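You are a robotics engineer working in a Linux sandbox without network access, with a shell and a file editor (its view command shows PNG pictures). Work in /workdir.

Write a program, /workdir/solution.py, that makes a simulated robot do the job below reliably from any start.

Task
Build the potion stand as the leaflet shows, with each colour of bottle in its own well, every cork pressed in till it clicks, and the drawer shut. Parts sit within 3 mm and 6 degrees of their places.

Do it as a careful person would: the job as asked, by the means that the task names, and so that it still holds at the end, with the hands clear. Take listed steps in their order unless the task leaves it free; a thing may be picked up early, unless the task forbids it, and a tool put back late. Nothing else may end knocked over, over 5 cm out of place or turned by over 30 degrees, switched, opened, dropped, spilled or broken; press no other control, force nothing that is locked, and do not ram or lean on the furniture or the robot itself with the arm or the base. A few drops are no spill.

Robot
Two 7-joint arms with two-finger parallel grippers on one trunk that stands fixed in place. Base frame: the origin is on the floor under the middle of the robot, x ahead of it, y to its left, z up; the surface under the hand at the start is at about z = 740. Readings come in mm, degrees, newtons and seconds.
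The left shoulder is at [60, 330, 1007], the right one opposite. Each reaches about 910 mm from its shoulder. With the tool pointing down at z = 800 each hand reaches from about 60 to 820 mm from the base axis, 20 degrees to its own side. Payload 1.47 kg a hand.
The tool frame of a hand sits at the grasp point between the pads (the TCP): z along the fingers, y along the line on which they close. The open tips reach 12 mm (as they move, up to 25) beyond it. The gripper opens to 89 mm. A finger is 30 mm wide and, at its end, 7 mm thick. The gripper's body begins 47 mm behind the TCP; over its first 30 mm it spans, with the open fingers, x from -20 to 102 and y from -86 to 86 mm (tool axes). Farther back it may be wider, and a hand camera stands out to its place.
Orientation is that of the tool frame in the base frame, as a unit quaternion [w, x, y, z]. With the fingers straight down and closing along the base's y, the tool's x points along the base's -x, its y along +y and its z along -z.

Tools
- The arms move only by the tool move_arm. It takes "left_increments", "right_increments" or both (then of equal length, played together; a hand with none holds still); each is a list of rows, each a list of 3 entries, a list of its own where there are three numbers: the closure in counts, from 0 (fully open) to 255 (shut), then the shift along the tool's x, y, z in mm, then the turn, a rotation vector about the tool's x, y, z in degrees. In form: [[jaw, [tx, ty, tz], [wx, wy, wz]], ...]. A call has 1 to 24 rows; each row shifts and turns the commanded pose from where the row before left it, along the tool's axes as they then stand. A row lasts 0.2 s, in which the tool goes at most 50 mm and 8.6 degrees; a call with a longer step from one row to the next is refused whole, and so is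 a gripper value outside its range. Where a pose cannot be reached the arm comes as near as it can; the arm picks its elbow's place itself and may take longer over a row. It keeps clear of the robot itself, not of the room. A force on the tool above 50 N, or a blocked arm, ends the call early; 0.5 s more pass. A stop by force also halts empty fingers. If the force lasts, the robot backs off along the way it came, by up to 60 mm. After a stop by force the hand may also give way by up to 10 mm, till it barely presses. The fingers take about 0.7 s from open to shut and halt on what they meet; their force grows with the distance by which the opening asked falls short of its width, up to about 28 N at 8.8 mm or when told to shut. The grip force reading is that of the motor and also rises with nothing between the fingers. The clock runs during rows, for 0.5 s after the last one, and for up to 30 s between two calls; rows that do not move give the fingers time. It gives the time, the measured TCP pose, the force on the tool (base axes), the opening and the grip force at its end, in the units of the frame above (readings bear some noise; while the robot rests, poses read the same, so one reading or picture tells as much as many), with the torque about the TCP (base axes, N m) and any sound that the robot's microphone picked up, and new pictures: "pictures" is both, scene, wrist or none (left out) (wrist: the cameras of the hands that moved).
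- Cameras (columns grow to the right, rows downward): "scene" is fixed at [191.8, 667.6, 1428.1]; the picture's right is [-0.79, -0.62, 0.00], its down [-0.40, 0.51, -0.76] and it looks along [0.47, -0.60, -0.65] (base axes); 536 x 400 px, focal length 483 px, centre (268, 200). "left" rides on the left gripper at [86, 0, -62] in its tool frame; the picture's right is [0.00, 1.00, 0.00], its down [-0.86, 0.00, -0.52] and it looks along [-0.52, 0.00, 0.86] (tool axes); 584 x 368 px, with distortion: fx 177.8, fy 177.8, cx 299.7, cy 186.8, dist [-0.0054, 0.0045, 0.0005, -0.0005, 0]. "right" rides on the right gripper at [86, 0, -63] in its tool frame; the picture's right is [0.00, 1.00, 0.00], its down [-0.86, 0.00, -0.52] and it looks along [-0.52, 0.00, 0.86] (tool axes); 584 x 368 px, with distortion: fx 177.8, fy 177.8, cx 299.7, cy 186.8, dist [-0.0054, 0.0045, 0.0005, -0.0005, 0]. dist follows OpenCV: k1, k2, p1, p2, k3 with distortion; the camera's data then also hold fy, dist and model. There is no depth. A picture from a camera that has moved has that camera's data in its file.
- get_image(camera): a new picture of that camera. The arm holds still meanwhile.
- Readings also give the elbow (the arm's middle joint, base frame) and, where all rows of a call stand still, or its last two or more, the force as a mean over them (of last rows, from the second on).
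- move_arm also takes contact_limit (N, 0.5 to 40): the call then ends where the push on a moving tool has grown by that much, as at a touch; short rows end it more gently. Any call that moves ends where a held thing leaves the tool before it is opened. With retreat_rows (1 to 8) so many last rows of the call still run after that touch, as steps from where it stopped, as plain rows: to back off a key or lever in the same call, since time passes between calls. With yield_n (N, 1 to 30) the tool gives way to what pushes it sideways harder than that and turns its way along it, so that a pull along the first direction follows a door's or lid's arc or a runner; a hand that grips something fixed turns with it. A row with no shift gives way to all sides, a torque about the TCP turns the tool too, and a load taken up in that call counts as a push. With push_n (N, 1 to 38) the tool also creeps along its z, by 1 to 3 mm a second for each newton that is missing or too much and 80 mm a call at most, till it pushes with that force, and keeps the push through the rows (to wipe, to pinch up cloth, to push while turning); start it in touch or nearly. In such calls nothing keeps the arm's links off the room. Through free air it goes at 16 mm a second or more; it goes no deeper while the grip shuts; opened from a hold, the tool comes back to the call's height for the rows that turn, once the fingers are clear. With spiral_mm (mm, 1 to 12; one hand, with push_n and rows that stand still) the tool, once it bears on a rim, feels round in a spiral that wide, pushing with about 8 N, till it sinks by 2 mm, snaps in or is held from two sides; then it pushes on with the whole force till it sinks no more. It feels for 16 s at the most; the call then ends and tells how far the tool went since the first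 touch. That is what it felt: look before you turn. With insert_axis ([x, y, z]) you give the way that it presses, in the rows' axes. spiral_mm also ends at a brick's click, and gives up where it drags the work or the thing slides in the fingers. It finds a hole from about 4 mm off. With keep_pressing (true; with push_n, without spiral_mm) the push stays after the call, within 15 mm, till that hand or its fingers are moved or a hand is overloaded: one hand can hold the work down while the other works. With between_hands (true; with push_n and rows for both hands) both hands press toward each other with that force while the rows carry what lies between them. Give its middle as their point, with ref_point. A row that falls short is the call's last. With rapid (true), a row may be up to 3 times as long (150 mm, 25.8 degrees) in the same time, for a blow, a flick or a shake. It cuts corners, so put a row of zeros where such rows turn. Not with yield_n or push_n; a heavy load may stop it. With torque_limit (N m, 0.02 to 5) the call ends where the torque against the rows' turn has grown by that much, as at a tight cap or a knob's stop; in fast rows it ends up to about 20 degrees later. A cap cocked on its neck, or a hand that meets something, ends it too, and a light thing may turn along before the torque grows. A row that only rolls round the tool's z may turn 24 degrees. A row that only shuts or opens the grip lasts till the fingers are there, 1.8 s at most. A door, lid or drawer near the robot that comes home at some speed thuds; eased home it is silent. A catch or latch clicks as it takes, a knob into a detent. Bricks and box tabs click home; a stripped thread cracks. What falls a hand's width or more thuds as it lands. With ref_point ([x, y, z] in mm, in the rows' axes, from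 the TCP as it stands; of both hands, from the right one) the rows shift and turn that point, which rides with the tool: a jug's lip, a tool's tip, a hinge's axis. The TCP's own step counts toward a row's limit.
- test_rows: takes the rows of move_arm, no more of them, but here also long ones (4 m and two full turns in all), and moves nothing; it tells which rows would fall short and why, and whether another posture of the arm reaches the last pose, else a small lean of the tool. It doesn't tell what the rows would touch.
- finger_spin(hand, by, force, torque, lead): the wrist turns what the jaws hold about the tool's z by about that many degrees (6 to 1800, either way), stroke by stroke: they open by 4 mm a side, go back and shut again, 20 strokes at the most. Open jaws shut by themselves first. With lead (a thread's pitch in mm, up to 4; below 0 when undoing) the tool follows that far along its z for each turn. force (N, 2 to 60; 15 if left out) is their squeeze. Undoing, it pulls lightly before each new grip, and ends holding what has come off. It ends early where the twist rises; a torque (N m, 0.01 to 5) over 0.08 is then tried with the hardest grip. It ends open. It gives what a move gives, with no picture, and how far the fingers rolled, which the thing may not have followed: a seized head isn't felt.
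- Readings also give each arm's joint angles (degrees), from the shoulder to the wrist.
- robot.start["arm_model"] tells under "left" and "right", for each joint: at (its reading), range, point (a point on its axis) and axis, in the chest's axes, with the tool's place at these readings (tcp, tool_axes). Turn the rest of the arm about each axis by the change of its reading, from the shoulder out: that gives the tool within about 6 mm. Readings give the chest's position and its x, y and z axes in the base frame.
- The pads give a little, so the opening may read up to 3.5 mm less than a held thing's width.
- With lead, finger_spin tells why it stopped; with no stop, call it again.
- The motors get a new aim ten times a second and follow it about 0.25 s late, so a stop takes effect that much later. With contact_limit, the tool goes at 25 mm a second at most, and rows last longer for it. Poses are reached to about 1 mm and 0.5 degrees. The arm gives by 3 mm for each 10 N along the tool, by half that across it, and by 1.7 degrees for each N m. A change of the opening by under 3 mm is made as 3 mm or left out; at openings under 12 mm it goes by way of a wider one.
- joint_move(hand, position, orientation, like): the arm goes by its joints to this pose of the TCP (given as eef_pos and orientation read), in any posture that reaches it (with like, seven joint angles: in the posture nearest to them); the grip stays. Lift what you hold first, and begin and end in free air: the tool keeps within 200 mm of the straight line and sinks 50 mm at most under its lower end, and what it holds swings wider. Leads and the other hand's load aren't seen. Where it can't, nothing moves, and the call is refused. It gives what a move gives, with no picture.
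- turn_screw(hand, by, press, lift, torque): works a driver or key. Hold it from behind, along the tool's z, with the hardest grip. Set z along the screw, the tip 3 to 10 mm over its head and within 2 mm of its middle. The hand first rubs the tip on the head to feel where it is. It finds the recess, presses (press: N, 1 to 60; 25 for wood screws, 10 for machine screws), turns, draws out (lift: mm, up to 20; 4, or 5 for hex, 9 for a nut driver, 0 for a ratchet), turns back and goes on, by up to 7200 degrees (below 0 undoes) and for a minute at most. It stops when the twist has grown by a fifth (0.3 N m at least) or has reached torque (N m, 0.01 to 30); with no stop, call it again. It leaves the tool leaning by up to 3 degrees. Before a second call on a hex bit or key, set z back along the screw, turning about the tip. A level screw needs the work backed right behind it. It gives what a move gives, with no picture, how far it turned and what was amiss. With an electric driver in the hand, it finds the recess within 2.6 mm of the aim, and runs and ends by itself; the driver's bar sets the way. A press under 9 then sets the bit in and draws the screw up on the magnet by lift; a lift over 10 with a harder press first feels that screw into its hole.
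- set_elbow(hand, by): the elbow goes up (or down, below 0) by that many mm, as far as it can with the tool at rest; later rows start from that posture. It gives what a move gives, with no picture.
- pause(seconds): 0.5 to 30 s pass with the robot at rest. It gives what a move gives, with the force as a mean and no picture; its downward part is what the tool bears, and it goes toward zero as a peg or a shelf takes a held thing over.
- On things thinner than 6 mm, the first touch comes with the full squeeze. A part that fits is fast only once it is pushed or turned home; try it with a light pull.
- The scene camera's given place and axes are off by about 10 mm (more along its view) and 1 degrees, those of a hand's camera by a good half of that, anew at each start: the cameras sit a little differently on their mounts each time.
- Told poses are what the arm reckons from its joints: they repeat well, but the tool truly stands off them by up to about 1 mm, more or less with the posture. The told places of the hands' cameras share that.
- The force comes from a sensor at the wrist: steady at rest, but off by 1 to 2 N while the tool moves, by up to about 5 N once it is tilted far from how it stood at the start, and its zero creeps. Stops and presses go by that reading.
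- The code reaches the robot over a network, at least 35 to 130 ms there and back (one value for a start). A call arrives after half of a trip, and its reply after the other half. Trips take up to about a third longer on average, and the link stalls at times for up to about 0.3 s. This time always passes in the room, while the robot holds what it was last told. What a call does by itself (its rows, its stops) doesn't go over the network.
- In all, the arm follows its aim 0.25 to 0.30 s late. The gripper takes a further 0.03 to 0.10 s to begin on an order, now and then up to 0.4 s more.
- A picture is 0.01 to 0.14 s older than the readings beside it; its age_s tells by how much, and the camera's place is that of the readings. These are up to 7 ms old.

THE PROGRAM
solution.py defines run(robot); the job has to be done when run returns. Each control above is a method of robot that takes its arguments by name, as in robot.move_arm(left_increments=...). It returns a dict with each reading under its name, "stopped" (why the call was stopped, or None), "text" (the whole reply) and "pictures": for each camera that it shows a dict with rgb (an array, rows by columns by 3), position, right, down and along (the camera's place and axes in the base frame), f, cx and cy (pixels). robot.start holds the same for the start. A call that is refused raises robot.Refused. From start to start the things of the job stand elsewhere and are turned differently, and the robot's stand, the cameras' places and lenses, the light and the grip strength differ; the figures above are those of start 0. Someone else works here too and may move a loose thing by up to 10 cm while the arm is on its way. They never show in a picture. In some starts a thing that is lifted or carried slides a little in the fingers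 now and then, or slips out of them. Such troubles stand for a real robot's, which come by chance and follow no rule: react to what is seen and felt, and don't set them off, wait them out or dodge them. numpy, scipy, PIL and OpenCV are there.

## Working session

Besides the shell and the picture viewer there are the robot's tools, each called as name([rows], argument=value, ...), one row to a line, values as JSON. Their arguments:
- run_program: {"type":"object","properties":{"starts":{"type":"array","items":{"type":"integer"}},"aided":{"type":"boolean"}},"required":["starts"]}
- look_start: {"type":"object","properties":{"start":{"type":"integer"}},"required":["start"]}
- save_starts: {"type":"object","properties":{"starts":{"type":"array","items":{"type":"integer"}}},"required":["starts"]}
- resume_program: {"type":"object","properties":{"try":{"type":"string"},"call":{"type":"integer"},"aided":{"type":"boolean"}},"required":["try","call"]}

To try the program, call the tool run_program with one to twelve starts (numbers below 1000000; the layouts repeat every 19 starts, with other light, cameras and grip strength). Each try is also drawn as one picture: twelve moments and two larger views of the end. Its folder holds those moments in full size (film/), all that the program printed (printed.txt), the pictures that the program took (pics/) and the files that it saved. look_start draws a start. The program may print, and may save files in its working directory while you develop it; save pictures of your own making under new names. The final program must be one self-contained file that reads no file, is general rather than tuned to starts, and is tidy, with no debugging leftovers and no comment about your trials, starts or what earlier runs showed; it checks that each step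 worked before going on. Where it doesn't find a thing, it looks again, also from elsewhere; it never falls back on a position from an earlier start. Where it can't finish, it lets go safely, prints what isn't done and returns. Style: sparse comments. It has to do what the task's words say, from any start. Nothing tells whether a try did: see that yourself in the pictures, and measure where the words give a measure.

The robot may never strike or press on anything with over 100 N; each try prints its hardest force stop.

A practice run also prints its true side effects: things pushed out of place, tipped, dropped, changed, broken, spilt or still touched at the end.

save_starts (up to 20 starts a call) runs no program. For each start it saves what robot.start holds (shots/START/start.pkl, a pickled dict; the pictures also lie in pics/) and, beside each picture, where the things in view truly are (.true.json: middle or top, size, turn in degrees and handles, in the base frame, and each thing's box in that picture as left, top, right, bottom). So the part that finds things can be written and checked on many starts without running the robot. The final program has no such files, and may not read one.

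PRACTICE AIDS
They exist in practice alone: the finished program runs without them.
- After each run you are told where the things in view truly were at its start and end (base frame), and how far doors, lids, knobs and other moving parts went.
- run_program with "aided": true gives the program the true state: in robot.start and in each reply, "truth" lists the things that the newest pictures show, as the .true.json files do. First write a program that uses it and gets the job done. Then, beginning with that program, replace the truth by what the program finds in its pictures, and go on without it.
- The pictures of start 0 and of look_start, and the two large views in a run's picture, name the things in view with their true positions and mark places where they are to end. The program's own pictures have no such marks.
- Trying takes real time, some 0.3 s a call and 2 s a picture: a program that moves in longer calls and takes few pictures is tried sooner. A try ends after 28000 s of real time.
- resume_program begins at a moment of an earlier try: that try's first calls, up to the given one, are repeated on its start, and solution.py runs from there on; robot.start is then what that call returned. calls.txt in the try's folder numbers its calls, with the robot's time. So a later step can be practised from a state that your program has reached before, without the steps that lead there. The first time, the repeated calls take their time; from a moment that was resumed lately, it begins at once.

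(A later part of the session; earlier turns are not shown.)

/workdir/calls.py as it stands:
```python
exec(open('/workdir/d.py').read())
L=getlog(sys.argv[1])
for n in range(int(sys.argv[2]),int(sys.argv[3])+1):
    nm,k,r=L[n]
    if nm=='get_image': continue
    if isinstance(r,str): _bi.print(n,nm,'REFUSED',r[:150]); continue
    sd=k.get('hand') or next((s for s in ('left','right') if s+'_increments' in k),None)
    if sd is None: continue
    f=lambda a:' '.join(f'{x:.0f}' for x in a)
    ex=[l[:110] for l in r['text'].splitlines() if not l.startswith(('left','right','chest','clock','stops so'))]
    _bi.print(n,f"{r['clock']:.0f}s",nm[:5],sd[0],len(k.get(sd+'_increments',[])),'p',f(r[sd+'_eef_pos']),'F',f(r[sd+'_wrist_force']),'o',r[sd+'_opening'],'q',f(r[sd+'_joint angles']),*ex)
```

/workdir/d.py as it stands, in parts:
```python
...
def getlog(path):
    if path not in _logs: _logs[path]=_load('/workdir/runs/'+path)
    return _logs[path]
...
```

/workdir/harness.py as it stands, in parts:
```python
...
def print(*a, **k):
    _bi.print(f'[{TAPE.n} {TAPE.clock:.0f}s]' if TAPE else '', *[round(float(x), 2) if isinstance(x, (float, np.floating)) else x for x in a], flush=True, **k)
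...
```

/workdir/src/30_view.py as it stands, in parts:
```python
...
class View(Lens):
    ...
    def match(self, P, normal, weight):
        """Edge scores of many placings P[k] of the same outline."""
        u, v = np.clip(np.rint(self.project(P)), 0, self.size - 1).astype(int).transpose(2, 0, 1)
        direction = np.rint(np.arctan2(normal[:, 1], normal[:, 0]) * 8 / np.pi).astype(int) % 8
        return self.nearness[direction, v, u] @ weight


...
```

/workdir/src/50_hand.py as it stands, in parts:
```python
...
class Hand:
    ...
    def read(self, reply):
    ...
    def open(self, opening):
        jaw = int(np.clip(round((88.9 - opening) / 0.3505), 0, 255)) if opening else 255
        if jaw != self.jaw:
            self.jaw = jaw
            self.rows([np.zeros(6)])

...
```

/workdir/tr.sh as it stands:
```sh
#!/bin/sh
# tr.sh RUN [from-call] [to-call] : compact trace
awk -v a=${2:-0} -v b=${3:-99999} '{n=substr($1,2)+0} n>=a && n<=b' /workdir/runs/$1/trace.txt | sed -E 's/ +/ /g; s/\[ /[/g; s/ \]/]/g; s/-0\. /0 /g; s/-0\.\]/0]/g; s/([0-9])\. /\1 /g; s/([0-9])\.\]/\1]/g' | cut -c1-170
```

run_program(starts=[1,9,11,12,13,14,15])

```text
start 1: the program ran to its end; ended at 1261 s after 889 calls; force stops 0; side effects: none; picture: runs/025_start1/film.png
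truly, at the start (base frame, mm): potion stand base middle [578.0, -104.0, 757.0], turned -88.0 degrees; stepped side middle [603.0, 32.0, 830.0], turned 2.0 degrees; stepped side middle [612.0, -238.0, 830.0], turned 2.0 degrees; three-well shelf middle [442.0, -369.0, 760.0], turned -88.0 degrees; two-well shelf middle [517.0, -366.0, 760.0], turned -88.0 degrees; potions sign middle [667.0, -356.0, 766.0], turned -88.0 degrees; herb drawer middle [592.0, -358.0, 762.0], turned -88.0 degrees; potion bottle middle [643.0, 208.0, 769.0], turned 179.0 degrees; potion bottle middle [538.0, 78.0, 769.0], turned -100.0 degrees; potion bottle middle [375.0, 215.0, 769.0], turned 54.0 degrees; potion bottle middle [550.0, 239.0, 769.0], turned 75.0 degrees; potion bottle middle [389.0, 54.0, 769.0], turned -112.0 degrees; cork middle [448.0, 163.0, 753.0], turned 129.0 degrees; cork middle [479.0, 3.0, 753.0], turned -4.0 degrees; cork middle [354.0, 263.0, 747.0], turned -66.0 degrees; cork middle [501.0, 136.0, 753.0], turned 77.0 degrees
truly, at the end (base frame, mm): potion stand base middle [580.0, -103.0, 757.0], turned -88.0 degrees; stepped side middle [578.0, -40.0, 836.0], turned 2.0 degrees; stepped side middle [583.0, -164.0, 836.0], turned 2.0 degrees; three-well shelf middle [553.0, -103.0, 799.0], turned 92.0 degrees; two-well shelf middle [595.0, -102.0, 839.0], turned -88.0 degrees; potions sign middle [623.0, -101.0, 917.0], turned -88.0 degrees; herb drawer middle [546.0, -104.0, 776.0], turned -88.0 degrees; potion bottle middle [552.0, -67.0, 821.0], turned -159.0 degrees; potion bottle middle [553.0, -103.0, 821.0], turned -176.0 degrees; potion bottle middle [555.0, -139.0, 821.0], turned 75.0 degrees; potion bottle middle [595.0, -82.0, 861.0],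 turned -24.0 degrees; potion bottle middle [596.0, -121.0, 861.0], turned 130.0 degrees; cork middle [596.0, -121.0, 887.0], turned 148.0 degrees; cork middle [552.0, -67.0, 847.0], turned 18.0 degrees; cork middle [553.0, -103.0, 847.0], turned -177.0 degrees; cork middle [595.0, -82.0, 887.0], turned 151.0 degrees
[651 920s] the fingers missed the cork of the green bottle
[801 1131s] the cork of the blue bottle has shifted too far in the fingers
[889 1261s] not done: []
[889 1261s] real time 1338.15 cpu 131.35

start 9: the program ran to its end; ended at 644 s after 423 calls; force stops 0; side effects: shelf kit drawer is still touched; picture: runs/025_start9/film.png
truly, at the start (base frame, mm): potion stand base middle [495.0, -17.0, 757.0], turned -90.0 degrees; stepped side middle [524.0, 118.0, 830.0], turned 0.0 degrees; stepped side middle [525.0, -152.0, 830.0], turned 0.0 degrees; three-well shelf middle [351.0, -278.0, 760.0], turned -90.0 degrees; two-well shelf middle [426.0, -278.0, 760.0], turned -90.0 degrees; potions sign middle [576.0, -272.0, 766.0], turned -90.0 degrees; herb drawer middle [501.0, -272.0, 762.0], turned -90.0 degrees; potion bottle middle [648.0, 222.0, 769.0], turned 20.0 degrees; potion bottle middle [471.0, 309.0, 769.0], turned 60.0 degrees; potion bottle middle [567.0, 294.0, 769.0], turned -143.0 degrees; potion bottle middle [486.0, 224.0, 769.0], turned 166.0 degrees; potion bottle middle [305.0, 315.0, 769.0], turned -166.0 degrees; cork middle [540.0, 364.0, 747.0], turned 60.0 degrees; cork middle [448.0, 131.0, 753.0], turned 14.0 degrees; cork middle [563.0, 147.0, 753.0], turned -158.0 degrees; cork middle [336.0, 186.0, 753.0], turned 159.0 degrees
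truly, at the end (base frame, mm): potion stand base middle [495.0, -17.0, 757.0], turned -90.0 degrees; stepped side middle [495.0, 45.0, 836.0], turned 0.0 degrees; stepped side middle [495.0, -79.0, 836.0], turned 0.0 degrees; three-well shelf middle [467.0, -17.0, 799.0], turned 90.0 degrees; two-well shelf middle [509.0, -17.0, 839.0], turned 90.0 degrees; potions sign middle [537.0, -17.0, 917.0], turned -90.0 degrees; herb drawer middle [204.0, -575.0, 1060.0], turned -180.0 degrees; potion bottle middle [648.0, 222.0, 769.0], turned 20.0 degrees; potion bottle middle [471.0, 309.0, 769.0], turned 60.0 degrees; potion bottle middle [567.0, 294.0, 769.0], turned -143.0 degrees; potion bottle middle [486.0, 224.0, 769.0], turned 166.0 degrees; potion bottle middle [305.0, 315.0, 769.0], turned -166.0 degrees; cork middle [540.0, 364.0, 747.0], turned 60.0 degrees; cork middle [447.0, 132.0, 754.0], turned 104.0 degrees; cork middle [562.0, 148.0, 754.0], turned 112.0 degrees; cork middle [337.0, 187.0, 754.0], turned 69.0 degrees
o set the drawer down
[415 629s] no place to set the drawer down
[415 629s] no place to set the drawer down
[415 629s] no place to set the drawer down
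[415 629s] no place to set the drawer down
[415 629s] no place to set the drawer down
[415 629s] no place to set the drawer down
[415 629s] no place to set the drawer down
[415 629s] no place to set the drawer down
[415 629s] no place to set the drawer down
[415 629s] no place to set the drawer down
[415 629s] no place to set the drawer down
[415 629s] no place to set the drawer down
[415 629s] no place to set the drawer down
[415 629s] no place to set the drawer down
[415 629s] no place to set the drawer down
[415 629s] no place to set the drawer down
[415 629s] no place to set the drawer down
[415 629s] no place to set the drawer down
[415 629s] no place to set the drawer down
[415 629s] no place to set the drawer down
[415 629s] no place to set the drawer down
[415 629s] no place to set the drawer down
[415 629s] no place to set the drawer down
[415 629s] no place to set the drawer down
[415 629s] no place to set the drawer down
[415 629s] no place to set the drawer down
[415 629s] no place to set the drawer down
[415 629s] no place to set the drawer down
[415 629s] no place to set the drawer down
[415 629s] no place to set the drawer down
[415 629s] no place to set the drawer down
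[415 629s] no place to set the drawer down
[415 629s] no place to set the drawer down
[415 629s] no place to set the drawer down
[415 629s] no place to set the drawer down
[415 629s] no place to set the drawer down
[415 629s] no place to set the drawer down
[415 629s] no place to set the drawer down
[415 629s] no place to set the drawer down
[415 629s] no place to set the drawer down
[415 629s] no place to set the drawer down
[415 629s] no place to set the drawer down
[415 629s] no place to set the drawer down
[415 629s] no place to set the drawer down
[415 629s] no place to set the drawer down
[415 629s] no place to set the drawer down
[415 629s] no place to set the drawer down
[415 629s] no place to set the drawer down
[415 629s] no place to set the drawer down
[415 629s] no place to set the drawer down
[415 629s] no place to set the drawer down
[423 644s] not done: ['drawer', 'yellow bottle', 'pink bottle', 'green bottle', 'red bottle', 'blue bottle', 'cork of the yellow bottle', 'cork of the pink bottle', 'cork of the green bottle', 'cork of the red bottle', 'cork of the blue bottle']
[423 644s] real time 700.19 cpu 113.91

start 11: the program ran to its end; ended at 1315 s after 943 calls; force stops 0; side effects: none; picture: runs/025_start11/film.png
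truly, at the start (base frame, mm): potion stand base middle [490.0, -7.0, 757.0], turned -90.0 degrees; stepped side middle [520.0, 128.0, 830.0], turned 0.0 degrees; stepped side middle [520.0, -142.0, 830.0], turned 0.0 degrees; three-well shelf middle [345.0, -267.0, 760.0], turned -90.0 degrees; two-well shelf middle [420.0, -267.0, 760.0], turned -90.0 degrees; potions sign middle [570.0, -262.0, 766.0], turned -90.0 degrees; herb drawer middle [658.0, -295.0, 762.0], turned 163.0 degrees; potion bottle middle [298.0, 392.0, 751.0], turned -180.0 degrees; potion bottle middle [522.0, 262.0, 769.0], turned -119.0 degrees; potion bottle middle [504.0, 324.0, 769.0], turned 167.0 degrees; potion bottle middle [434.0, 380.0, 751.0], turned 5.0 degrees; potion bottle middle [401.0, 207.0, 769.0], turned -144.0 degrees; cork middle [363.0, 344.0, 753.0], turned 158.0 degrees; cork middle [431.0, 295.0, 753.0], turned 36.0 degrees; cork middle [451.0, 192.0, 753.0], turned -151.0 degrees; cork middle [554.0, 303.0, 753.0], turned 27.0 degrees
truly, at the end (base frame, mm): potion stand base middle [493.0, -7.0, 757.0], turned -90.0 degrees; stepped side middle [493.0, 55.0, 836.0], turned 0.0 degrees; stepped side middle [493.0, -69.0, 836.0], turned 0.0 degrees; three-well shelf middle [465.0, -7.0, 799.0], turned -90.0 degrees; two-well shelf middle [507.0, -7.0, 839.0], turned 90.0 degrees; potions sign middle [535.0, -7.0, 917.0], turned -90.0 degrees; herb drawer middle [459.0, -7.0, 776.0], turned -90.0 degrees; potion bottle middle [465.0, 29.0, 821.0], turned 93.0 degrees; potion bottle middle [466.0, -7.0, 821.0], turned -22.0 degrees; potion bottle middle [466.0, -43.0, 821.0], turned 122.0 degrees; potion bottle middle [508.0, 14.0, 861.0], turned -140.0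 degrees; potion bottle middle [508.0, -26.0, 861.0], turned 57.0 degrees; cork middle [508.0, 14.0, 887.0], turned -144.0 degrees; cork middle [465.0, 29.0, 847.0], turned 140.0 degrees; cork middle [508.0, -26.0, 887.0], turned -144.0 degrees; cork middle [466.0, -43.0, 847.0], turned -170.0 degrees
[292 409s] the drawer slipped out of the right hand
[331 473s] the drawer slipped out of the right hand
[371 540s] the drawer slipped out of the right hand
[943 1314s] not done: []
[943 1314s] real time 1411.63 cpu 169.02

start 12: the program ran to its end; ended at 1089 s after 804 calls; force stops 0; side effects: none; picture: runs/025_start12/film.png
truly, at the start (base frame, mm): potion stand base middle [625.0, -13.0, 757.0], turned -88.0 degrees; stepped side middle [651.0, 123.0, 830.0], turned 2.0 degrees; stepped side middle [660.0, -147.0, 830.0], turned 2.0 degrees; three-well shelf middle [489.0, -278.0, 760.0], turned -88.0 degrees; two-well shelf middle [564.0, -275.0, 760.0], turned -88.0 degrees; potions sign middle [714.0, -265.0, 766.0], turned -88.0 degrees; herb drawer middle [639.0, -268.0, 762.0], turned -88.0 degrees; potion bottle middle [545.0, 151.0, 769.0], turned 117.0 degrees; potion bottle middle [767.0, 254.0, 769.0], turned 0.0 degrees; potion bottle middle [485.0, 184.0, 769.0], turned -69.0 degrees; potion bottle middle [380.0, 316.0, 752.0], turned 87.0 degrees; potion bottle middle [495.0, 329.0, 769.0], turned -176.0 degrees; cork middle [428.0, 133.0, 753.0], turned -74.0 degrees; cork middle [503.0, 264.0, 753.0], turned -11.0 degrees; cork middle [545.0, 312.0, 754.0], turned -83.0 degrees; cork middle [464.0, 258.0, 753.0], turned -35.0 degrees
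truly, at the end (base frame, mm): potion stand base middle [630.0, -13.0, 757.0], turned -88.0 degrees; stepped side middle [628.0, 49.0, 836.0], turned 2.0 degrees; stepped side middle [632.0, -75.0, 836.0], turned 2.0 degrees; three-well shelf middle [602.0, -14.0, 799.0], turned -88.0 degrees; two-well shelf middle [644.0, -12.0, 839.0], turned -88.0 degrees; potions sign middle [673.0, -12.0, 917.0], turned -88.0 degrees; herb drawer middle [596.0, -14.0, 776.0], turned -88.0 degrees; potion bottle middle [602.0, 23.0, 821.0], turned 20.0 degrees; potion bottle middle [603.0, -13.0, 821.0], turned 7.0 degrees; potion bottle middle [604.0, -49.0, 821.0], turned -110.0 degrees; potion bottle middle [644.0, 8.0, 861.0], turned -8.0 degrees; potion bottle middle [646.0, -32.0, 861.0], turned -94.0 degrees; cork middle [644.0, 8.0, 887.0], turned -163.0 degrees; cork middle [603.0, -13.0, 847.0], turned 168.0 degrees; cork middle [602.0, 23.0, 847.0], turned -168.0 degrees; cork middle [646.0, -32.0, 887.0], turned 137.0 degrees
[804 1089s] not done: []
[804 1089s] real time 1278.76 cpu 137.67

start 13: the program ran to its end; ended at 788 s after 480 calls; force stops 0; side effects: shelf kit bottle1 on the floor; shelf kit cork2 on the floor; picture: runs/025_start13/film.png
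truly, at the start (base frame, mm): potion stand base middle [490.0, -7.0, 757.0], turned -90.0 degrees; stepped side middle [520.0, 128.0, 830.0], turned 0.0 degrees; stepped side middle [520.0, -142.0, 830.0], turned 0.0 degrees; three-well shelf middle [345.0, -267.0, 760.0], turned -90.0 degrees; two-well shelf middle [420.0, -267.0, 760.0], turned -90.0 degrees; potions sign middle [570.0, -262.0, 766.0], turned -90.0 degrees; herb drawer middle [495.0, -262.0, 762.0], turned -90.0 degrees; potion bottle middle [466.0, 213.0, 769.0], turned -132.0 degrees; potion bottle middle [265.0, 113.0, 752.0], turned 91.0 degrees; potion bottle middle [491.0, 337.0, 769.0], turned -17.0 degrees; potion bottle middle [627.0, 258.0, 769.0], turned -75.0 degrees; potion bottle middle [410.0, 205.0, 769.0], turned 45.0 degrees; cork middle [580.0, 212.0, 753.0], turned 14.0 degrees; cork middle [628.0, 370.0, 748.0], turned 151.0 degrees; cork middle [260.0, 149.0, 747.0], turned -18.0 degrees; cork middle [366.0, 339.0, 753.0], turned 19.0 degrees
truly, at the end (base frame, mm): potion stand base middle [474.0, -73.0, 757.0], turned -87.0 degrees; stepped side middle [471.0, -12.0, 836.0], turned 3.0 degrees; stepped side middle [511.0, -207.0, 830.0], turned 3.0 degrees; three-well shelf middle [342.0, -340.0, 760.0], turned -87.0 degrees; two-well shelf middle [417.0, -336.0, 760.0], turned -87.0 degrees; potions sign middle [567.0, -324.0, 766.0], turned -87.0 degrees; herb drawer middle [492.0, -328.0, 762.0], turned -87.0 degrees; potion bottle middle [438.0, 145.0, 769.0], turned -129.0 degrees; potion bottle middle [457.0, 270.0, 769.0], turned -14.0 degrees; potion bottle middle [597.0, 198.0, 769.0], turned -72.0 degrees; potion bottle middle [383.0, 134.0, 769.0],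 turned 48.0 degrees; cork middle [552.0, 153.0, 754.0], turned 108.0 degrees; cork middle [628.0, 370.0, 748.0], turned 151.0 degrees; cork middle [334.0, 337.0, 748.0], turned -85.0 degrees; cork middle [257.0, 42.0, 747.0], turned 93.0 degrees; folded orange t-shirt middle [495.0, -622.0, 771.0], turned -89.0 degrees
[130 205s] the stand has been moved
[155 235s] the right side isn't where it was
[222 350s] no grip for the right side
[244 392s] no grip for the right side
[477 753s] the right side isn't to be found
[480 788s] not done: ['right side', 'three-well shelf', 'two-well shelf', 'sign', 'drawer', 'yellow bottle', 'pink bottle', 'green bottle', 'red bottle', 'blue bottle', 'cork of the yellow bottle', 'cork of the pink bottle', 'cork of the green bottle', 'cork of the red bottle', 'cork of the blue bottle']
[480 788s] real time 735.22 cpu 158.75

start 14: the program ran to its end; ended at 1252 s after 855 calls; force stops 0; side effects: none; picture: runs/025_start14/film.png
truly, at the start (base frame, mm): potion stand base middle [601.0, 87.0, 757.0], turned -88.0 degrees; stepped side middle [627.0, 223.0, 830.0], turned 2.0 degrees; stepped side middle [635.0, -47.0, 830.0], turned 2.0 degrees; three-well shelf middle [464.0, -177.0, 760.0], turned -88.0 degrees; two-well shelf middle [539.0, -175.0, 760.0], turned -88.0 degrees; potions sign middle [689.0, -165.0, 766.0], turned -88.0 degrees; herb drawer middle [774.0, -177.0, 762.0], turned -14.0 degrees; potion bottle middle [527.0, 211.0, 769.0], turned -136.0 degrees; potion bottle middle [367.0, 356.0, 751.0], turned -85.0 degrees; potion bottle middle [665.0, 389.0, 769.0], turned -106.0 degrees; potion bottle middle [604.0, 340.0, 769.0], turned 59.0 degrees; potion bottle middle [691.0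, 283.0, 769.0], turned 78.0 degrees; cork middle [464.0, 414.0, 753.0], turned -12.0 degrees; cork middle [672.0, 345.0, 753.0], turned -151.0 degrees; cork middle [556.0, 421.0, 753.0], turned 10.0 degrees; cork middle [640.0, 247.0, 753.0], turned 8.0 degrees
truly, at the end (base frame, mm): potion stand base middle [603.0, 87.0, 757.0], turned -88.0 degrees; stepped side middle [601.0, 149.0, 836.0], turned 2.0 degrees; stepped side middle [605.0, 25.0, 836.0], turned 2.0 degrees; three-well shelf middle [576.0, 86.0, 799.0], turned -88.0 degrees; two-well shelf middle [618.0, 87.0, 839.0], turned 92.0 degrees; potions sign middle [645.0, 88.0, 917.0], turned -88.0 degrees; herb drawer middle [569.0, 86.0, 776.0], turned -88.0 degrees; potion bottle middle [575.0, 122.0, 821.0], turned -70.0 degrees; potion bottle middle [576.0, 86.0, 821.0], turned 68.0 degrees; potion bottle middle [576.0, 49.0, 821.0], turned -23.0 degrees; potion bottle middle [617.0, 107.0, 861.0], turned 100.0 degrees; potion bottle middle [619.0, 67.0, 861.0], turned 68.0 degrees; cork middle [617.0, 107.0, 887.0], turned -145.0 degrees; cork middle [576.0, 86.0, 847.0], turned -142.0 degrees; cork middle [619.0, 67.0, 887.0], turned -147.0 degrees; cork middle [575.0, 122.0, 847.0], turned -64.0 degrees
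[456 673s] the red bottle isn't where it was
[799 1161s] no grip for the cork of the blue bottle
[817 1190s] no grip for the cork of the blue bottle
[834 1217s] no grip for the cork of the blue bottle
[852 1246s] no grip for the cork of the blue bottle
[855 1252s] not done: ['cork of the blue bottle']
[855 1252s] real time 1345.98 cpu 144.47

start 15: the program ran to its end; ended at 1249 s after 886 calls; force stops 0; side effects: none; picture: runs/025_start15/film.png
truly, at the start (base frame, mm): potion stand base middle [561.0, 39.0, 757.0], turned -90.0 degrees; stepped side middle [591.0, 174.0, 830.0], turned 0.0 degrees; stepped side middle [590.0, -96.0, 830.0], turned 0.0 degrees; three-well shelf middle [415.0, -221.0, 760.0], turned -90.0 degrees; two-well shelf middle [490.0, -221.0, 760.0], turned -90.0 degrees; potions sign middle [640.0, -216.0, 766.0], turned -90.0 degrees; herb drawer middle [567.0, -267.0, 762.0], turned -91.0 degrees; potion bottle middle [507.0, 357.0, 769.0], turned 61.0 degrees; potion bottle middle [654.0, 229.0, 769.0], turned 71.0 degrees; potion bottle middle [496.0, 189.0, 769.0], turned 172.0 degrees; potion bottle middle [410.0, 417.0, 763.0], turned -80.0 degrees; potion bottle middle [516.0, 292.0, 769.0], turned -15.0 degrees; cork middle [335.0, 197.0, 747.0], turned 93.0 degrees; cork middle [477.0, 417.0, 747.0], turned -21.0 degrees; cork middle [317.0, 80.0, 747.0], turned -135.0 degrees; cork middle [365.0, 304.0, 753.0], turned 70.0 degrees
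truly, at the end (base frame, mm): potion stand base middle [563.0, 39.0, 757.0], turned -90.0 degrees; stepped side middle [564.0, 101.0, 836.0], turned 0.0 degrees; stepped side middle [563.0, -23.0, 836.0], turned 0.0 degrees; three-well shelf middle [536.0, 38.0, 799.0], turned -90.0 degrees; two-well shelf middle [577.0, 39.0, 839.0], turned 90.0 degrees; potions sign middle [606.0, 39.0, 917.0], turned -90.0 degrees; herb drawer middle [529.0, 39.0, 776.0], turned -90.0 degrees; potion bottle middle [536.0, 75.0, 821.0], turned 138.0 degrees; potion bottle middle [536.0, 39.0, 821.0], turned 92.0 degrees; potion bottle middle [536.0, 2.0, 821.0], turned -48.0 degrees; potion bottle middle [578.0, 60.0, 861.0], turned 76.0 degrees; potion bottle middle [578.0, 19.0, 861.0], turned 80.0 degrees; cork middle [578.0, 19.0, 887.0], turned -146.0 degrees; cork middle [536.0, 75.0, 847.0], turned -160.0 degrees; cork middle [578.0, 60.0, 887.0], turned -163.0 degrees; cork middle [536.0, 2.0, 847.0], turned -167.0 degrees
[316 457s] the left hand didn't get to its place (out of reach)
[796 1119s] the cork of the blue bottle has shifted too far in the fingers
[886 1249s] not done: []
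[886 1249s] real time 1382.7 cpu 153.75
```

```bash
cd /workdir && ./tr.sh 025_start13 0 160; python calls.py 025_start13 100 130
```

```text
[110 152s] stock [0.85, 0.86, 0.68, 0.78, 0.81, 0.82, 0.76] [489.7 -7.1 744.6]
[110 152s] hunt [501.8 -262 744.9] [0 0 1] 0.76 1262.68 529.07
[110 152s] found drawer [501.8 -262 744.9] [0 0 1] 0.76
[110 152s] found yellow bottle [627.3 257.5 745.2] [0 0 1] 0.73
[110 152s] found pink bottle [410.2 205.4 745] [0 0 1] 0.76
[110 152s] found green bottle [288.1 113.3 750.6] [-1 0 0] 0.57
[110 152s] found red bottle [465.7 211.9 745.1] [0 0 1] 0.73
[110 152s] found blue bottle [491.3 336.9 744.4] [0 0 1] 0.73
[110 152s] found cork of the yellow bottle [582.2 212.4 752.3] [-1 -0.3 0] 0.65
[110 152s] found cork of the pink bottle [368.9 340.2 751.9] [-0.9 -0.3 -0.1] 0.68
[110 152s] found cork of the green bottle [629.6 370.9 745.6] [-0.5 -0.9 0] 0.56
[110 152s] found cork of the red bottle [259.5 146.7 746.1] [0.2 1 -0.1] 0.58
[110 152s] found cork of the blue bottle [276.8 50.5 747.4] [0.9 0.4 0.1] 0.5
[110 152s] pick left side r tilt25 az0 cam-0.4 room8.0 +16
[118 189s] confirm 0.78 209 [0.5 -1.2 -0.1 -0.1 0.1 0.5]
[121 193s] closed 6.0 5.7 [0.7 -0.2 -0.1 -0.1 -0.1 0.1] [-0.3 1 0.9]
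[122 195s] insert r tilt25 az-0 cam-0.4 room8.0 +9
[124 199s] watch 2.07 [5.8 26.7 0 91.6 22.5 89.3 -54]
[130 205s] part [32 55 55 66 73 73 73]
[130 205s] measure 0.89 229 0.76 336 [-2.7 2.9 -0.3 0 0 -1.2] [8.4 0.9 17.3 -1.8 -6.5 0.2]
[130 205s] TROUBLE the stand has been moved
[130 205s] insert r tilt19 az-3 cam-0.3 room8.0 +9
[131 209s] watch 1.73 None
[133 209s] part [79 0 0 0 0 0 0]
[133 209s] measure 0.81 345 0.8 200 [-0.1 0.2 -0.3 -0.1 0.1 -0.1] [-0.4 -0.1 0.5 -0.1 -0.1 -0.2]
[137 212s] part [79 0 0 0 0 0 0]
[137 212s] measure 0.82 317 0.8 215 [0 0.1 -0.4 -0.1 0 -0.1] [0.1 0 0.3 0.3 0.2 0.1]
[140 218s] peck [0.2 -0.2 0.5 -0.2 -0.2 0] [-2.1 0.3 3.8] False
[142 218s] part [76 0 0 0 0 0 0]
[142 218s] measure 0.82 315 0.75 188 [0.3 0 -0.2 0 0 -0.1] [-0.4 0.2 -0.2 0.3 -0.1 0]
[142 218s] short [0.5 0.8]
[146 221s] part [79 0 0]
[146 221s] measure 0.82 309 0.79 303 [0.1 0.1 -0.3 0 0 0] [0.4 -0.2 0.6 -0.1 -0.4 -0.1]
[146 221s] sits left side [0.3 -0.3 0.7 -0.2 -0.4 0]
[146 221s] pick right side l tilt25 az0 cam-0.4 room8.0 +16
[155 235s] confirm 0.15 202 [0.7 0.6 0.2 0 0 -0.3]
[155 235s] confirm 0.14 108 [6.1 8.1 0 0 0.1 21.5]
[155 235s] TROUBLE the right side isn't where it was
100 139s joint l 0 p 320 541 1030 F -1 0 0 o 88.4 q -40 -27 -1 132 2 76 42
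101 140s joint l 0 p 359 518 998 F -1 0 0 o 88.4 q -33 -22 -1 133 4 71 -1
102 142s joint l 0 p 394 489 964 F -0 0 0 o 88.4 q -27 -17 -1 134 5 66 -43
103 144s joint l 0 p 421 453 931 F -1 0 0 o 88.4 q -18 -12 -4 135 6 61 -85
104 146s joint l 0 p 440 413 895 F -1 0 0 o 88.4 q -11 -7 -4 136 8 55 -128
107 149s joint l 0 p 582 366 905 F -0 0 -0 o 88.4 q -15 20 14 100 -7 69 -149
108 151s joint l 0 p 691 334 896 F -0 0 -0 o 88.4 q -19 48 32 64 -23 83 -169
111 178s move_ r 1 p 230 -561 1087 F 0 -0 0 o 22.4 q -54 -37 0 130 0 87 126
112 179s joint r 0 p 351 -538 1086 F 1 0 0 o 22.4 q -34 -26 2 123 -5 80 78
113 181s joint r 0 p 473 -450 1076 F 0 -0 1 o 22.4 q -15 -14 4 116 -10 73 30
114 184s joint r 0 p 560 -296 1054 F 0 -0 1 o 22.4 q -2 -3 12 109 -15 66 -18
115 186s joint r 0 p 577 -89 1023 F 0 0 0 o 22.4 q 24 9 8 102 -22 60 -65
116 188s joint r 0 p 496 127 979 F 0 0 -0 o 22.4 q 48 20 4 95 -26 52 -114
117 189s move_ r 4 p 497 128 870 F -0 0 0 o 22.4 q 49 28 2 102 -33 39 -106
119 190s move_ r 1 p 502 126 858 F -0 0 -0 o 22.4 q 48 29 2 102 -33 38 -106
120 192s move_ r 2 p 516 126 829 F -0 0 0 o 22.4 q 47 33 2 100 -35 35 -105
121 193s move_ r 1 p 516 127 829 F -0 1 1 o 6.0 q 48 34 2 100 -35 35 -105
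122 195s move_ r 5 p 517 127 854 F -1 -0 0 o 6.0 q 47 31 3 99 -33 38 -107
123 197s move_ r 3 p 487 56 872 F 2 1 3 o 6.5 q 44 17 2 117 -35 32 -106
124 199s move_ l 1 p 691 333 895 F -0 0 -0 o 30.4 q -18 48 32 63 -23 83 -169 heard: thud, thud
125 201s joint l 0 p 632 272 889 F -0 0 -1 o 30.4 q -11 41 22 73 -8 85 -130
126 203s joint l 0 p 574 226 895 F -0 -0 -1 o 30.4 q -3 34 12 82 7 87 -92
127 204s joint l 0 p 527 188 914 F -1 -0 -1 o 30.4 q 5 27 2 92 22 89 -54
```

View /workdir/runs/025_start13/film.png

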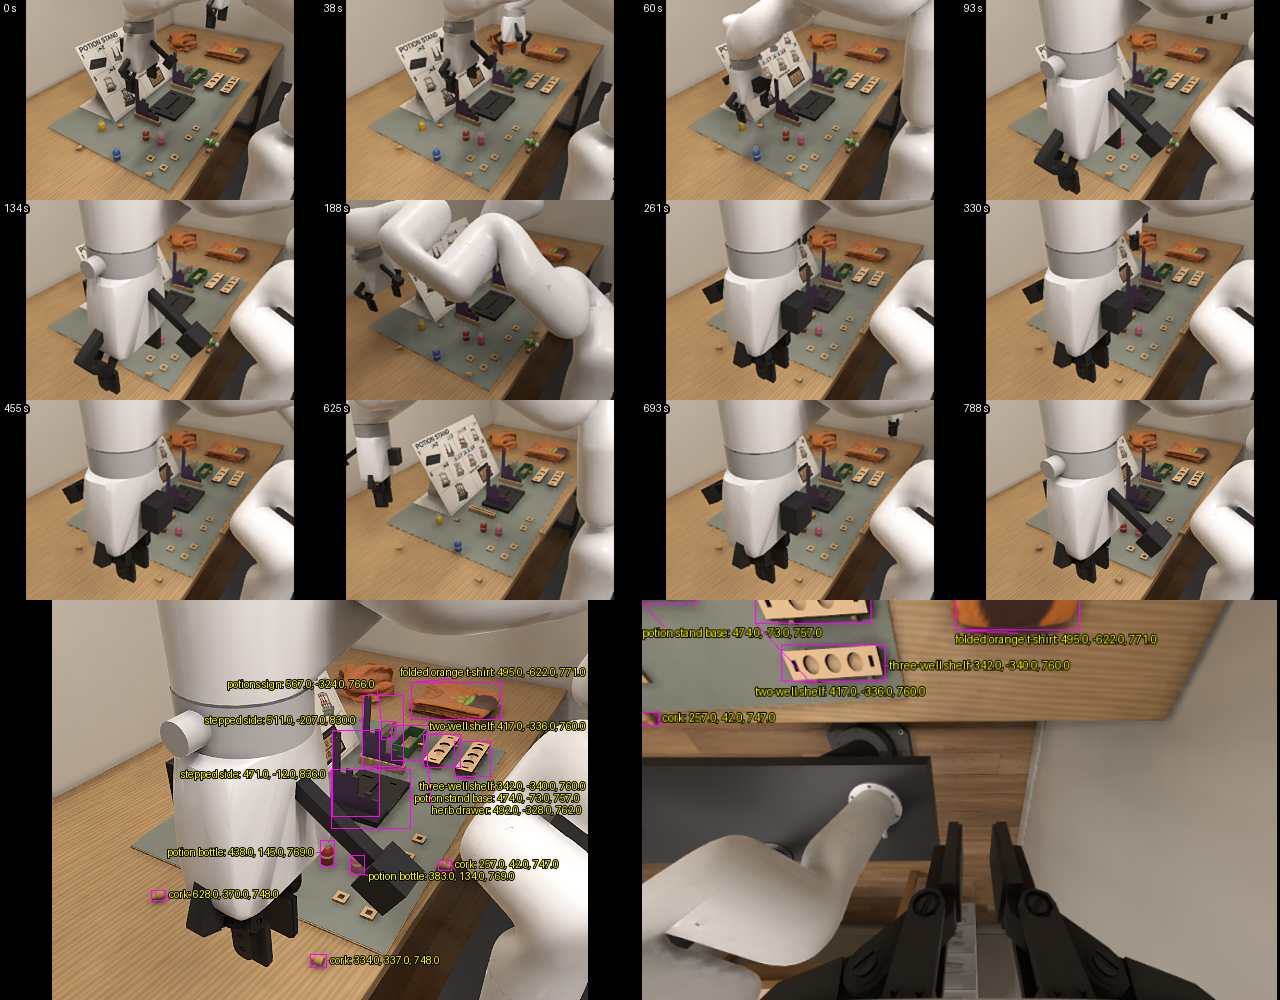

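```bash
cd /workdir && ./tr.sh 025_start9 270 416 | grep -v "no place" | cut -c1-150; echo; ./tr.sh 025_start14 770 820
```

```text
[272 380s] part [76 0 0]
[272 380s] measure 0.72 1054 0.77 273 [-0.1 -0.1 0.9 -0.1 0 -0.3] [0.1 -0.4 0.4 0.1 -0.8 -0.3]
[272 380s] sits sign [0.1 -0.2 0.2 0.2 -0.8 -0.2]
[272 380s] pick cork of the green bottle l tilt30 az77 cam0.5 room1.1 +9
[273 384s] roam left False False
[283 400s] confirm 0.48 35 [-1.1 0 0 0 0 0.2]
[283 400s] confirm 0.48 35 [-1.4 0.1 0 0 0 1.1]
[283 400s] TROUBLE the cork of the green bottle isn't where it was
[305 434s] found cork of the green bottle [389.1 13.7 753.5] [-0.3 -1 0] 0.74
[305 434s] pick cork of the green bottle l tilt0 az75 cam0.0 room1.2 +16
[314 452s] confirm 0.56 42 [-2.1 0.4 0 0 0 2.6]
[317 457s] closed 14.8 14.6 [0 0.1 0.4 0.1 -0.1 0.2] [-0.1 -0.2 0.1]
[318 459s] set down l tilt0 az45 cam0.0 room1.9 +9 [326.6 -17.1 752.9]
[338 491s] found cork of the green bottle [328.9 -16.4 752.9] [-0.7 -0.7 0] 0.65
[338 491s] pick drawer r tilt0 az-34 cam0.0 room8.0 +16
[345 501s] confirm 0.8 241 [0.3 1.2 0 0.8 -0.4 0.3]
[348 505s] closed 3.9 3.8 [0.4 -0.4 0.3 0 -0.2 -0.2] [-0.8 0.2 0]
[349 506s] insert r tilt0 az-70 cam0.0 room7.9 +9
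[350 508s] TROUBLE the drawer slipped out of the right hand
[372 536s] hunt [433.4 -270.9 754.1] [0 0 1] 0.75 1123.18 417.55
[372 536s] found drawer [433.4 -270.9 754.1] [0 0 1] 0.75
[372 536s] pick drawer r tilt0 az-161 cam-0.0 room8.0 +16
[380 559s] confirm 0.89 246 [0.6 0.1 0.4 0.1 -0.6 0]
[383 563s] closed 3.9 3.8 [-0.3 0.5 0.4 -0.2 -0.2 -0.2] [-0.6 0.2 0.1]
[384 564s] insert r tilt0 az-70 cam-0.0 room7.9 +9
[388 571s] roam left True None
[388 571s] roam left True 3
[388 571s] watch 5.92 [92 5.7 0 160.1 -83.6 73 75.1]
[388 571s] roam left True 3
[393 584s] REFUSED left 2 [68.3 -41.7 -9.8 120 -70.7 -0.9 17] [112.2 -44.2 -14.1 119.2 -98.5 -30.2 13.3]
[394 584s] REFUSED left 1 [68.3 -41.7 -9.8 120 -70.7 -0.9 17] [90.2 -43 -11.9 119.6 -84.6 -15.5 15.2]
[396 585s] REFUSED left 0 [78 -42.5 -9.9 121.2 -70.9 -9 10.1] [90.2 -43 -11.9 119.6 -84.6 -15.5 15.2]
[397 586s] TROUBLE the left hand didn't get to its place (out of reach)
[397 586s] insert r tilt0 az-81 cam-0.0 room7.9 +9
[398 588s] roam left True 3
[398 588s] watch 5.71 [91.5 26.3 0 127.2 -80.5 74.6 -117.6]
[398 588s] roam left True 3
[399 591s] TROUBLE the left hand didn't get to its place (out of reach)
[399 591s] insert r tilt0 az-81 cam-0.0 room7.9 +9
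[400 592s] roam left True 3
[400 592s] watch 5.71 [91.5 26.3 0 127.2 -80.5 74.6 -117.6]
[400 592s] roam left True 3
[401 595s] TROUBLE the left hand didn't get to its place (out of reach)
[401 595s] insert r tilt0 az-81 cam-0.0 room7.9 +9
[402 596s] roam left True 3
[402 596s] watch 5.71 [91.5 26.3 0 127.2 -80.5 74.6 -117.6]
[402 596s] roam left True 3
[403 600s] TROUBLE the left hand didn't get to its place (out of reach)
[403 600s] insert r tilt0 az-81 cam-0.0 room7.9 +9
[404 600s] roam left True 3
[404 600s] watch 5.71 [91.5 26.3 0 127.2 -80.5 74.6 -117.6]
[404 600s] roam left True 3
[405 605s] TROUBLE the left hand didn't get to its place (out of reach)
[405 605s] insert r tilt0 az-81 cam-0.0 room7.9 +9
[406 606s] roam left True 3
[406 606s] watch 5.71 [91.5 26.3 0 127.2 -80.5 74.6 -117.6]
[406 606s] roam left True 3
[407 609s] TROUBLE the left hand didn't get to its place (out of reach)
[407 609s] insert r tilt0 az-81 cam-0.0 room7.9 +9
[408 610s] roam left True 3
[408 610s] watch 5.71 [91.5 26.3 0 127.2 -80.5 74.6 -117.6]
[408 610s] roam left True 3
[409 615s] TROUBLE the left hand didn't get to its place (out of reach)
[409 615s] insert r tilt0 az-81 cam-0.0 room7.9 +9
[410 616s] roam left True 3
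[410 616s] watch 5.71 [91.5 26.3 0 127.2 -80.5 74.6 -117.6]
[410 616s] roam left True 3
[411 620s] TROUBLE the left hand didn't get to its place (out of reach)
[411 620s] insert r tilt0 az-81 cam-0.0 room7.9 +9
[412 620s] roam left True 3
[412 620s] watch 5.71 [91.5 26.3 0 127.2 -80.5 74.6 -117.6]
[412 620s] roam left True 3
[413 625s] TROUBLE the left hand didn't get to its place (out of reach)
[413 625s] insert r tilt0 az-81 cam-0.0 room7.9 +9
[414 626s] roam left True 3
[414 626s] watch 5.71 [91.5 26.3 0 127.2 -80.5 74.6 -117.6]
[414 626s] roam left True 3
[415 629s] TROUBLE the left hand didn't get to its place (out of reach)

[770 1122s] part [71 0 0 0 0 0 0]
[770 1122s] measure 0.68 1443 0.71 69 [0.1 0 0.6 0.2 0 0.1] [0 0.3 0.2 -0.3 -1 0]
[773 1128s] peck [0.3 0 -0.7 0.1 0 0.1] [0.3 0.8 0.2] False
[775 1128s] part [72 0 0 0 0 0 0]
[775 1128s] measure 0.68 1336 0.74 52 [0.3 -0.1 0.6 0.2 0 0.1] [0.6 -0.2 -0.7 0.1 1.6 0.1]
[775 1128s] short [-0.8]
[777 1131s] shove l tilt0 az85 cam-0.0 room8.0 +2
[788 1150s] touch [0.3 -0.3 2.9] [0.6 0.8 0.6] []
[789 1151s] press [0.9 -0.6 -0.1] [0.1 0.6 5.7] 0
[790 1152s] press [1.4 -0.7 -0.3] [-0.1 1 9.4] 0
[791 1152s] press [1.8 -1.2 -0.4] [-2 1.6 14.6] 0
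[792 1153s] press [2 -1.2 -0.6] [-3.4 1.7 20.2] 0
[793 1154s] press [1.9 -1.3 -0.8] [-3.9 1.9 24.1] 0
[794 1155s] press [1.3 -1.2 -1.8] [-5 2.4 26.1] 1
[795 1156s] press [1.5 -1.5 -1.9] [-5.6 2.9 32] 1
[799 1161s] TROUBLE no grip for the cork of the blue bottle
[817 1190s] found cork of the blue bottle [703.7 159.3 753.8] [-0.7 0.7 0] 0.69
[817 1190s] TROUBLE no grip for the cork of the blue bottle
```

```bash
cd /workdir && ./tr.sh 025_start11 275 440 | cut -c1-150; python calls.py 025_start11 284 293
```

```text
[284 394s] confirm 0.8 286 [0.1 -0.2 0 0.3 0.2 -0.2]
[287 398s] closed 4.0 3.8 [0.4 -0.5 0.2 -0.2 0.1 0] [-0.4 0 0.5]
[288 400s] insert r tilt0 az-133 cam0.0 room7.5 +9
[292 409s] TROUBLE the drawer slipped out of the right hand
[320 449s] hunt [655.5 -298.6 745.5] [0 0 1] 0.73 999.03 393.21
[320 449s] found drawer [655.5 -298.6 745.5] [0 0 1] 0.73
[320 449s] pick drawer r tilt1 az-104 cam0.0 room5.1 +16
[326 465s] confirm 0.77 207 [-0.9 0.7 0.1 0.6 -0.1 0.1]
[329 469s] closed 4.0 3.8 [-0.2 -0.3 0.5 -0.1 -0.2 0] [-0.2 -0.2 0.8]
[330 471s] insert r tilt0 az-133 cam-0.0 room7.5 +9
[331 473s] TROUBLE the drawer slipped out of the right hand
[356 507s] hunt [645.3 -295 747] [0 0 1] 0.73 987.6 374.7
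[356 507s] found drawer [645.3 -295 747] [0 0 1] 0.73
[356 507s] pick drawer r tilt15 az-21 cam-0.3 room1.2 +16
[366 531s] confirm 0.7 238 [1.4 0 -0.7 0.1 -0.7 0.1]
[369 535s] closed 4.0 3.8 [0.3 -0.1 -0.1 0.2 0 0.3] [0 -0.4 0.2]
[370 537s] insert r tilt15 az90 cam-0.3 room2.6 +9
[371 540s] TROUBLE the drawer slipped out of the right hand
[399 580s] hunt [574.3 -296.7 757.8] [0 0 1] 0.73 1123.13 409.32
[399 580s] found drawer [574.3 -296.7 757.8] [0 0 1] 0.73
[399 580s] pick drawer r tilt1 az-137 cam-0.0 room8.0 +16
[405 599s] confirm 0.8 207 [0 0.3 0.3 -0.2 -0.6 0.1]
[408 603s] closed 4.0 3.8 [0.2 0.4 0.4 0 -0.2 0.1] [0.2 -0.3 0.3]
[409 605s] insert r tilt0 az-133 cam-0.0 room7.5 +9
[413 613s] watch 5.08 [13.3 43.2 0 71.1 25.8 90.2 -136.3]
[418 619s] part [87 0 0 0 0 0 0]
[418 619s] measure 0.79 1214 0.88 353 [0.4 0.4 0.9 0 0 0] [1.1 0 0.8 -0.2 -4.3 -0.2]
[422 622s] part [88 0 0 0 0 0 0]
[422 622s] measure 0.81 1094 0.9 286 [-0.1 0.4 0.8 0 0 0] [-0.4 0.7 0 -0.5 -0.1 0]
[425 630s] peck [0.6 -0.3 -0.6 0 -0.1 -0.1] [0 -0.3 0.4] False
[427 630s] part [86 0 0 0 0 0 0]
[427 630s] measure 0.81 1043 0.87 147 [-0.4 0.2 0.9 0 0 0] [-0.2 -0.3 -0.1 -0.6 -0.3 -0.3]
[427 630s] short [-0.1 -0.5]
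[429 634s] shove l tilt35 az0 cam-0.6 room8.0 +2
[439 654s] pushed [0.4 -0.7 1.6] [-3.4 1 -1.3] None []
285 395s move_ r 1 p 689 -291 817 F 0 0 0 o 20.2 q 2 40 2 85 -1 55 -159
286 397s move_ r 2 p 688 -291 784 F 0 -0 0 o 20.2 q 2 43 2 86 -2 51 -159
287 398s move_ r 1 p 688 -291 784 F -0 0 0 o 4.0 q 2 43 2 86 -2 51 -159
288 400s move_ r 5 p 688 -291 810 F 0 -0 -0 o 4.0 q 1 41 3 85 -2 54 -159
289 402s joint l 0 p 425 333 1009 F 0 0 -1 o 29.9 q -23 -15 -1 131 39 82 -51
290 403s joint l 0 p 229 561 1087 F 0 0 0 o 29.9 q -54 -37 0 130 0 88 -54
292 409s move_ r 7 p 660 -290 940 F 0 -0 -0 o 0.0 q 2 27 2 85 -0 68 -159 stopped in row 6 (right hand): the held thing left the tool; the commanded pose is now the measured one
293 411s move_ r 3 p 671 -288 1001 F 0 -0 0 o 0.0 q 2 29 2 73 -0 79 -159
```

```bash
cd /workdir && cat > t51.py <<'EOF'
import glob,re,numpy as np,sys
for f in sorted(glob.glob('runs/0[12]*/trace.txt')):
    run=f.split('/')[1]
    if run[:3]<'019' or run[:3]=='024': continue
    out=[];name=None;held=False;k=0
    for l in open(f):
        m=re.match(r'\[(\d+) (\d+)s\] (.*)',l)
        if not m: continue
        n,t,s=m.groups()
        if s.startswith('pick'): name=re.sub(r' [lr] tilt.*','',s[5:]); name=name.replace('cork of the','ck').replace(' bottle','')
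        if s.startswith('closed'): held=True;k+=1
        if s.startswith(('short','set down')): held=False
        if 'slipped' in s: out.append(f'#{k} {name} OUT'); held=False
        if s.startswith('measure') and held:
            a=re.findall(r'\[([^\]]*)\]',s); d=np.array(a[-1].split(),float); sup=float(s.split()[3])
            if (np.linalg.norm(d[:3])>3 or abs(d[4])>6) and sup>0.42: out.append(f'#{k} {name} {d[0]:.0f},{d[2]:.0f},{d[4]:.0f}° s{sup:.2f}')
    print(run,k,'; '.join(out))
EOF
python t51.py
```

```text
019_start10 7 #4 two-well shelf OUT
019_start2 9 
019_start6 18 #14 ck pink 20,11,2° s0.65; #14 ck pink 21,11,1° s0.59; #14 ck pink 3,4,-0° s0.51; #15 ck pink 0,2,8° s0.50; #17 ck green 16,16,3° s0.67; #17 ck green 13,16,7° s0.72; #17 ck green 16,14,2° s0.63; #17 ck green 7,8,1° s0.59
020_start0 17 
020_start2 16 
020_start3 13 #6 drawer OUT
020_start5 10 #3 three-well shelf OUT; #4 two-well shelf -0,6,0° s0.82
020_start7 12 #5 two-well shelf OUT; #7 drawer 4,-0,-1° s0.86; #12 ck red 1,-2,15° s0.56
020_start8 17 #7 drawer 0,-3,1° s0.75; #14 ck pink -0,-1,-8° s0.68
025_start1 18 
025_start11 19 #6 drawer OUT; #7 drawer OUT; #8 drawer OUT; #18 ck red 8,8,1° s0.74
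025_start12 16 
025_start13 1 #1 left side 8,17,-6° s0.76
025_start14 15 
025_start15 17 #12 ck yellow 1,2,-8° s0.67; #16 ck blue 1,2,8° s0.61
025_start9 8 #7 drawer OUT
```

```bash
cd /workdir && cat > t52.py <<'EOF'
exec(open('/workdir/d.py').read())
for run,n in (('025_start11',292),('025_start11',331),('025_start11',371),('025_start11',412),('025_start9',350),('025_start9',386)):
    L=getlog(run); _bi.print(run)
    for k in range(n-3,n+1):
        nm,a,r=L[k]
        if nm=='get_image' or isinstance(r,str): continue
        rows=a.get('right_increments')
        _bi.print('  ',k,nm,r['clock'],np.round(r['right_eef_pos']),r['right_opening'],r['right_grasp_force'],np.round(r['right_wrist_force'],1),r['right_wrist_torque'],rows and (len(rows),np.round(rows[0][1]),np.round(rows[0][2])),[l for l in r['text'].splitlines() if l.startswith(('heard','stopped'))])
EOF
python t52.py
```

```text
025_start11
   289 joint_move 401.9 [ 688. -290.  810.] 4.0 26.0 [ 0.1 -0.2 -0.3] [0.05, 0.0, 0.0] None []
   290 joint_move 403.4 [ 688. -290.  810.] 4.0 25.5 [ 0.  -0.3 -0.3] [0.06, -0.01, -0.01] None []
   291 pause 404.5 [ 688. -290.  810.] 4.0 25.5 [ 0.1  0.  -0.3] [0.01, 0.0, 0.0] None []
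   292 move_arm 408.9 [ 660. -290.  940.] 0.0 23.1 [ 0.3 -0.4 -0.1] [0.06, 0.04, 0.0] (7, array([  6.,  -2., -26.]), array([-0.,  0., -0.])) ['stopped in row 6 (right hand): the held thing left the tool; the commanded pose is now the measured one']
025_start11
   328 move_arm 468.0 [ 686. -285.  783.] 20.2 0.1 [ 0.  -0.4 -0.1] [0.07, 0.01, 0.0] (2, array([ 0.,  0., 16.]), array([-0.,  0., -0.])) []
   329 move_arm 469.0 [ 687. -285.  783.] 4.0 25.5 [-0.2 -0.2  0.8] [0.06, 0.06, 0.01] (1, array([0., 0., 0.]), array([0., 0., 0.])) []
   330 move_arm 470.6 [ 686. -285.  810.] 4.0 25.6 [ 0.2  0.  -0.5] [0.01, 0.02, -0.01] (5, array([-0.,  0., -5.]), array([0., 0., 0.])) []
   331 move_arm 473.1 [ 651. -286.  964.] 0.0 23.3 [ 0.  -0.4 -0.4] [0.06, 0.03, 0.0] (7, array([ -6.,   2., -26.]), array([-0., -0.,  0.])) ['stopped in row 7 (right hand): the held thing left the tool; the commanded pose is now the measured one']
025_start11
   368 move_arm 533.9 [ 620. -265.  784.] 20.2 0.0 [ 0.1 -0.4  0.3] [0.06, 0.03, 0.02] (2, array([-0.,  0., 16.]), array([-0., -0.,  0.])) []
   369 move_arm 535.1 [ 621. -265.  785.] 4.0 25.9 [ 0.  -0.4  0.2] [0.04, -0.01, 0.02] (1, array([0., 0., 0.]), array([0., 0., 0.])) []
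   370 move_arm 536.8 [ 621. -265.  810.] 4.0 25.6 [ 0.3 -0.3 -0.2] [0.06, 0.07, 0.01] (5, array([-1., -0., -5.]), array([0., 0., 0.])) []
   371 move_arm 540.0 [ 552. -265.  870.] 0.0 20.7 [ 0.1 -0.6  0.2] [0.08, 0.03, 0.01] (4, array([ 12.,  -5., -19.]), array([0., 0., 0.])) []
025_start11
   409 move_arm 604.8 [ 555. -268.  823.] 4.0 25.7 [ 0.4 -0.6 -0.3] [0.1, 0.07, 0.0] (5, array([ 0.,  0., -5.]), array([0., 0., 0.])) []
   410 move_arm 607.9 [ 514. -268. 1003.] 4.0 25.6 [ 0.2 -0.2  0. ] [0.05, 0.04, 0.01] (7, array([ -5.,   2., -26.]), array([-0., -0.,  0.])) []
   411 joint_move 609.6 [ 447. -133.  999.] 4.0 26.1 [ 0.3 -0.2  0.3] [0.04, 0.04, -0.01] None []
   412 joint_move 611.0 [343. -33. 994.] 4.0 26.0 [ 0.1 -0.1  0.4] [0.02, 0.01, -0.01] None []
025_start9
   347 move_arm 503.7 [ 487. -246.  785.] 19.9 0.1 [-0.7  0.1 -0.1] [0.0, -0.12, 0.01] (2, array([ 0.,  0., 16.]), array([ 0., -0., -0.])) []
   348 move_arm 504.9 [ 487. -246.  784.] 3.9 25.8 [-0.8  0.2  0. ] [-0.01, -0.12, 0.0] (1, array([0., 0., 0.]), array([0., 0., 0.])) []
   349 move_arm 506.5 [ 487. -246.  811.] 3.9 25.4 [-0.3  0.2 -0.5] [-0.01, -0.04, 0.0] (5, array([-0., -0., -5.]), array([0., 0., 0.])) []
   350 move_arm 508.2 [ 416. -246.  871.] 0.0 22.8 [-0.7  0.4  0.4] [-0.06, -0.11, 0.0] (4, array([ -0.,  17., -15.]), array([ 0., -0., -0.])) []
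025_start9
   383 move_arm 562.8 [ 414. -244.  792.] 3.9 25.6 [-0.6  0.2  0.1] [-0.01, -0.09, 0.01] (1, array([0., 0., 0.]), array([0., 0., 0.])) []
   384 move_arm 564.5 [ 413. -244.  819.] 3.9 25.6 [-0.2  0.2 -0.3] [-0.01, -0.03, 0.0] (5, array([-0.,  0., -5.]), array([0., 0., 0.])) []
   385 move_arm 565.6 [ 413. -244.  869.] 3.9 25.5 [-0.7  0.1 -0.4] [0.0, -0.1, 0.0] (2, array([ -0.,   0., -25.]), array([-0., -0., -0.])) []
   386 joint_move 567.9 [389.   9. 864.] 3.9 25.5 [-0.4  0.  -0.2] [0.02, -0.05, 0.01] None []
```

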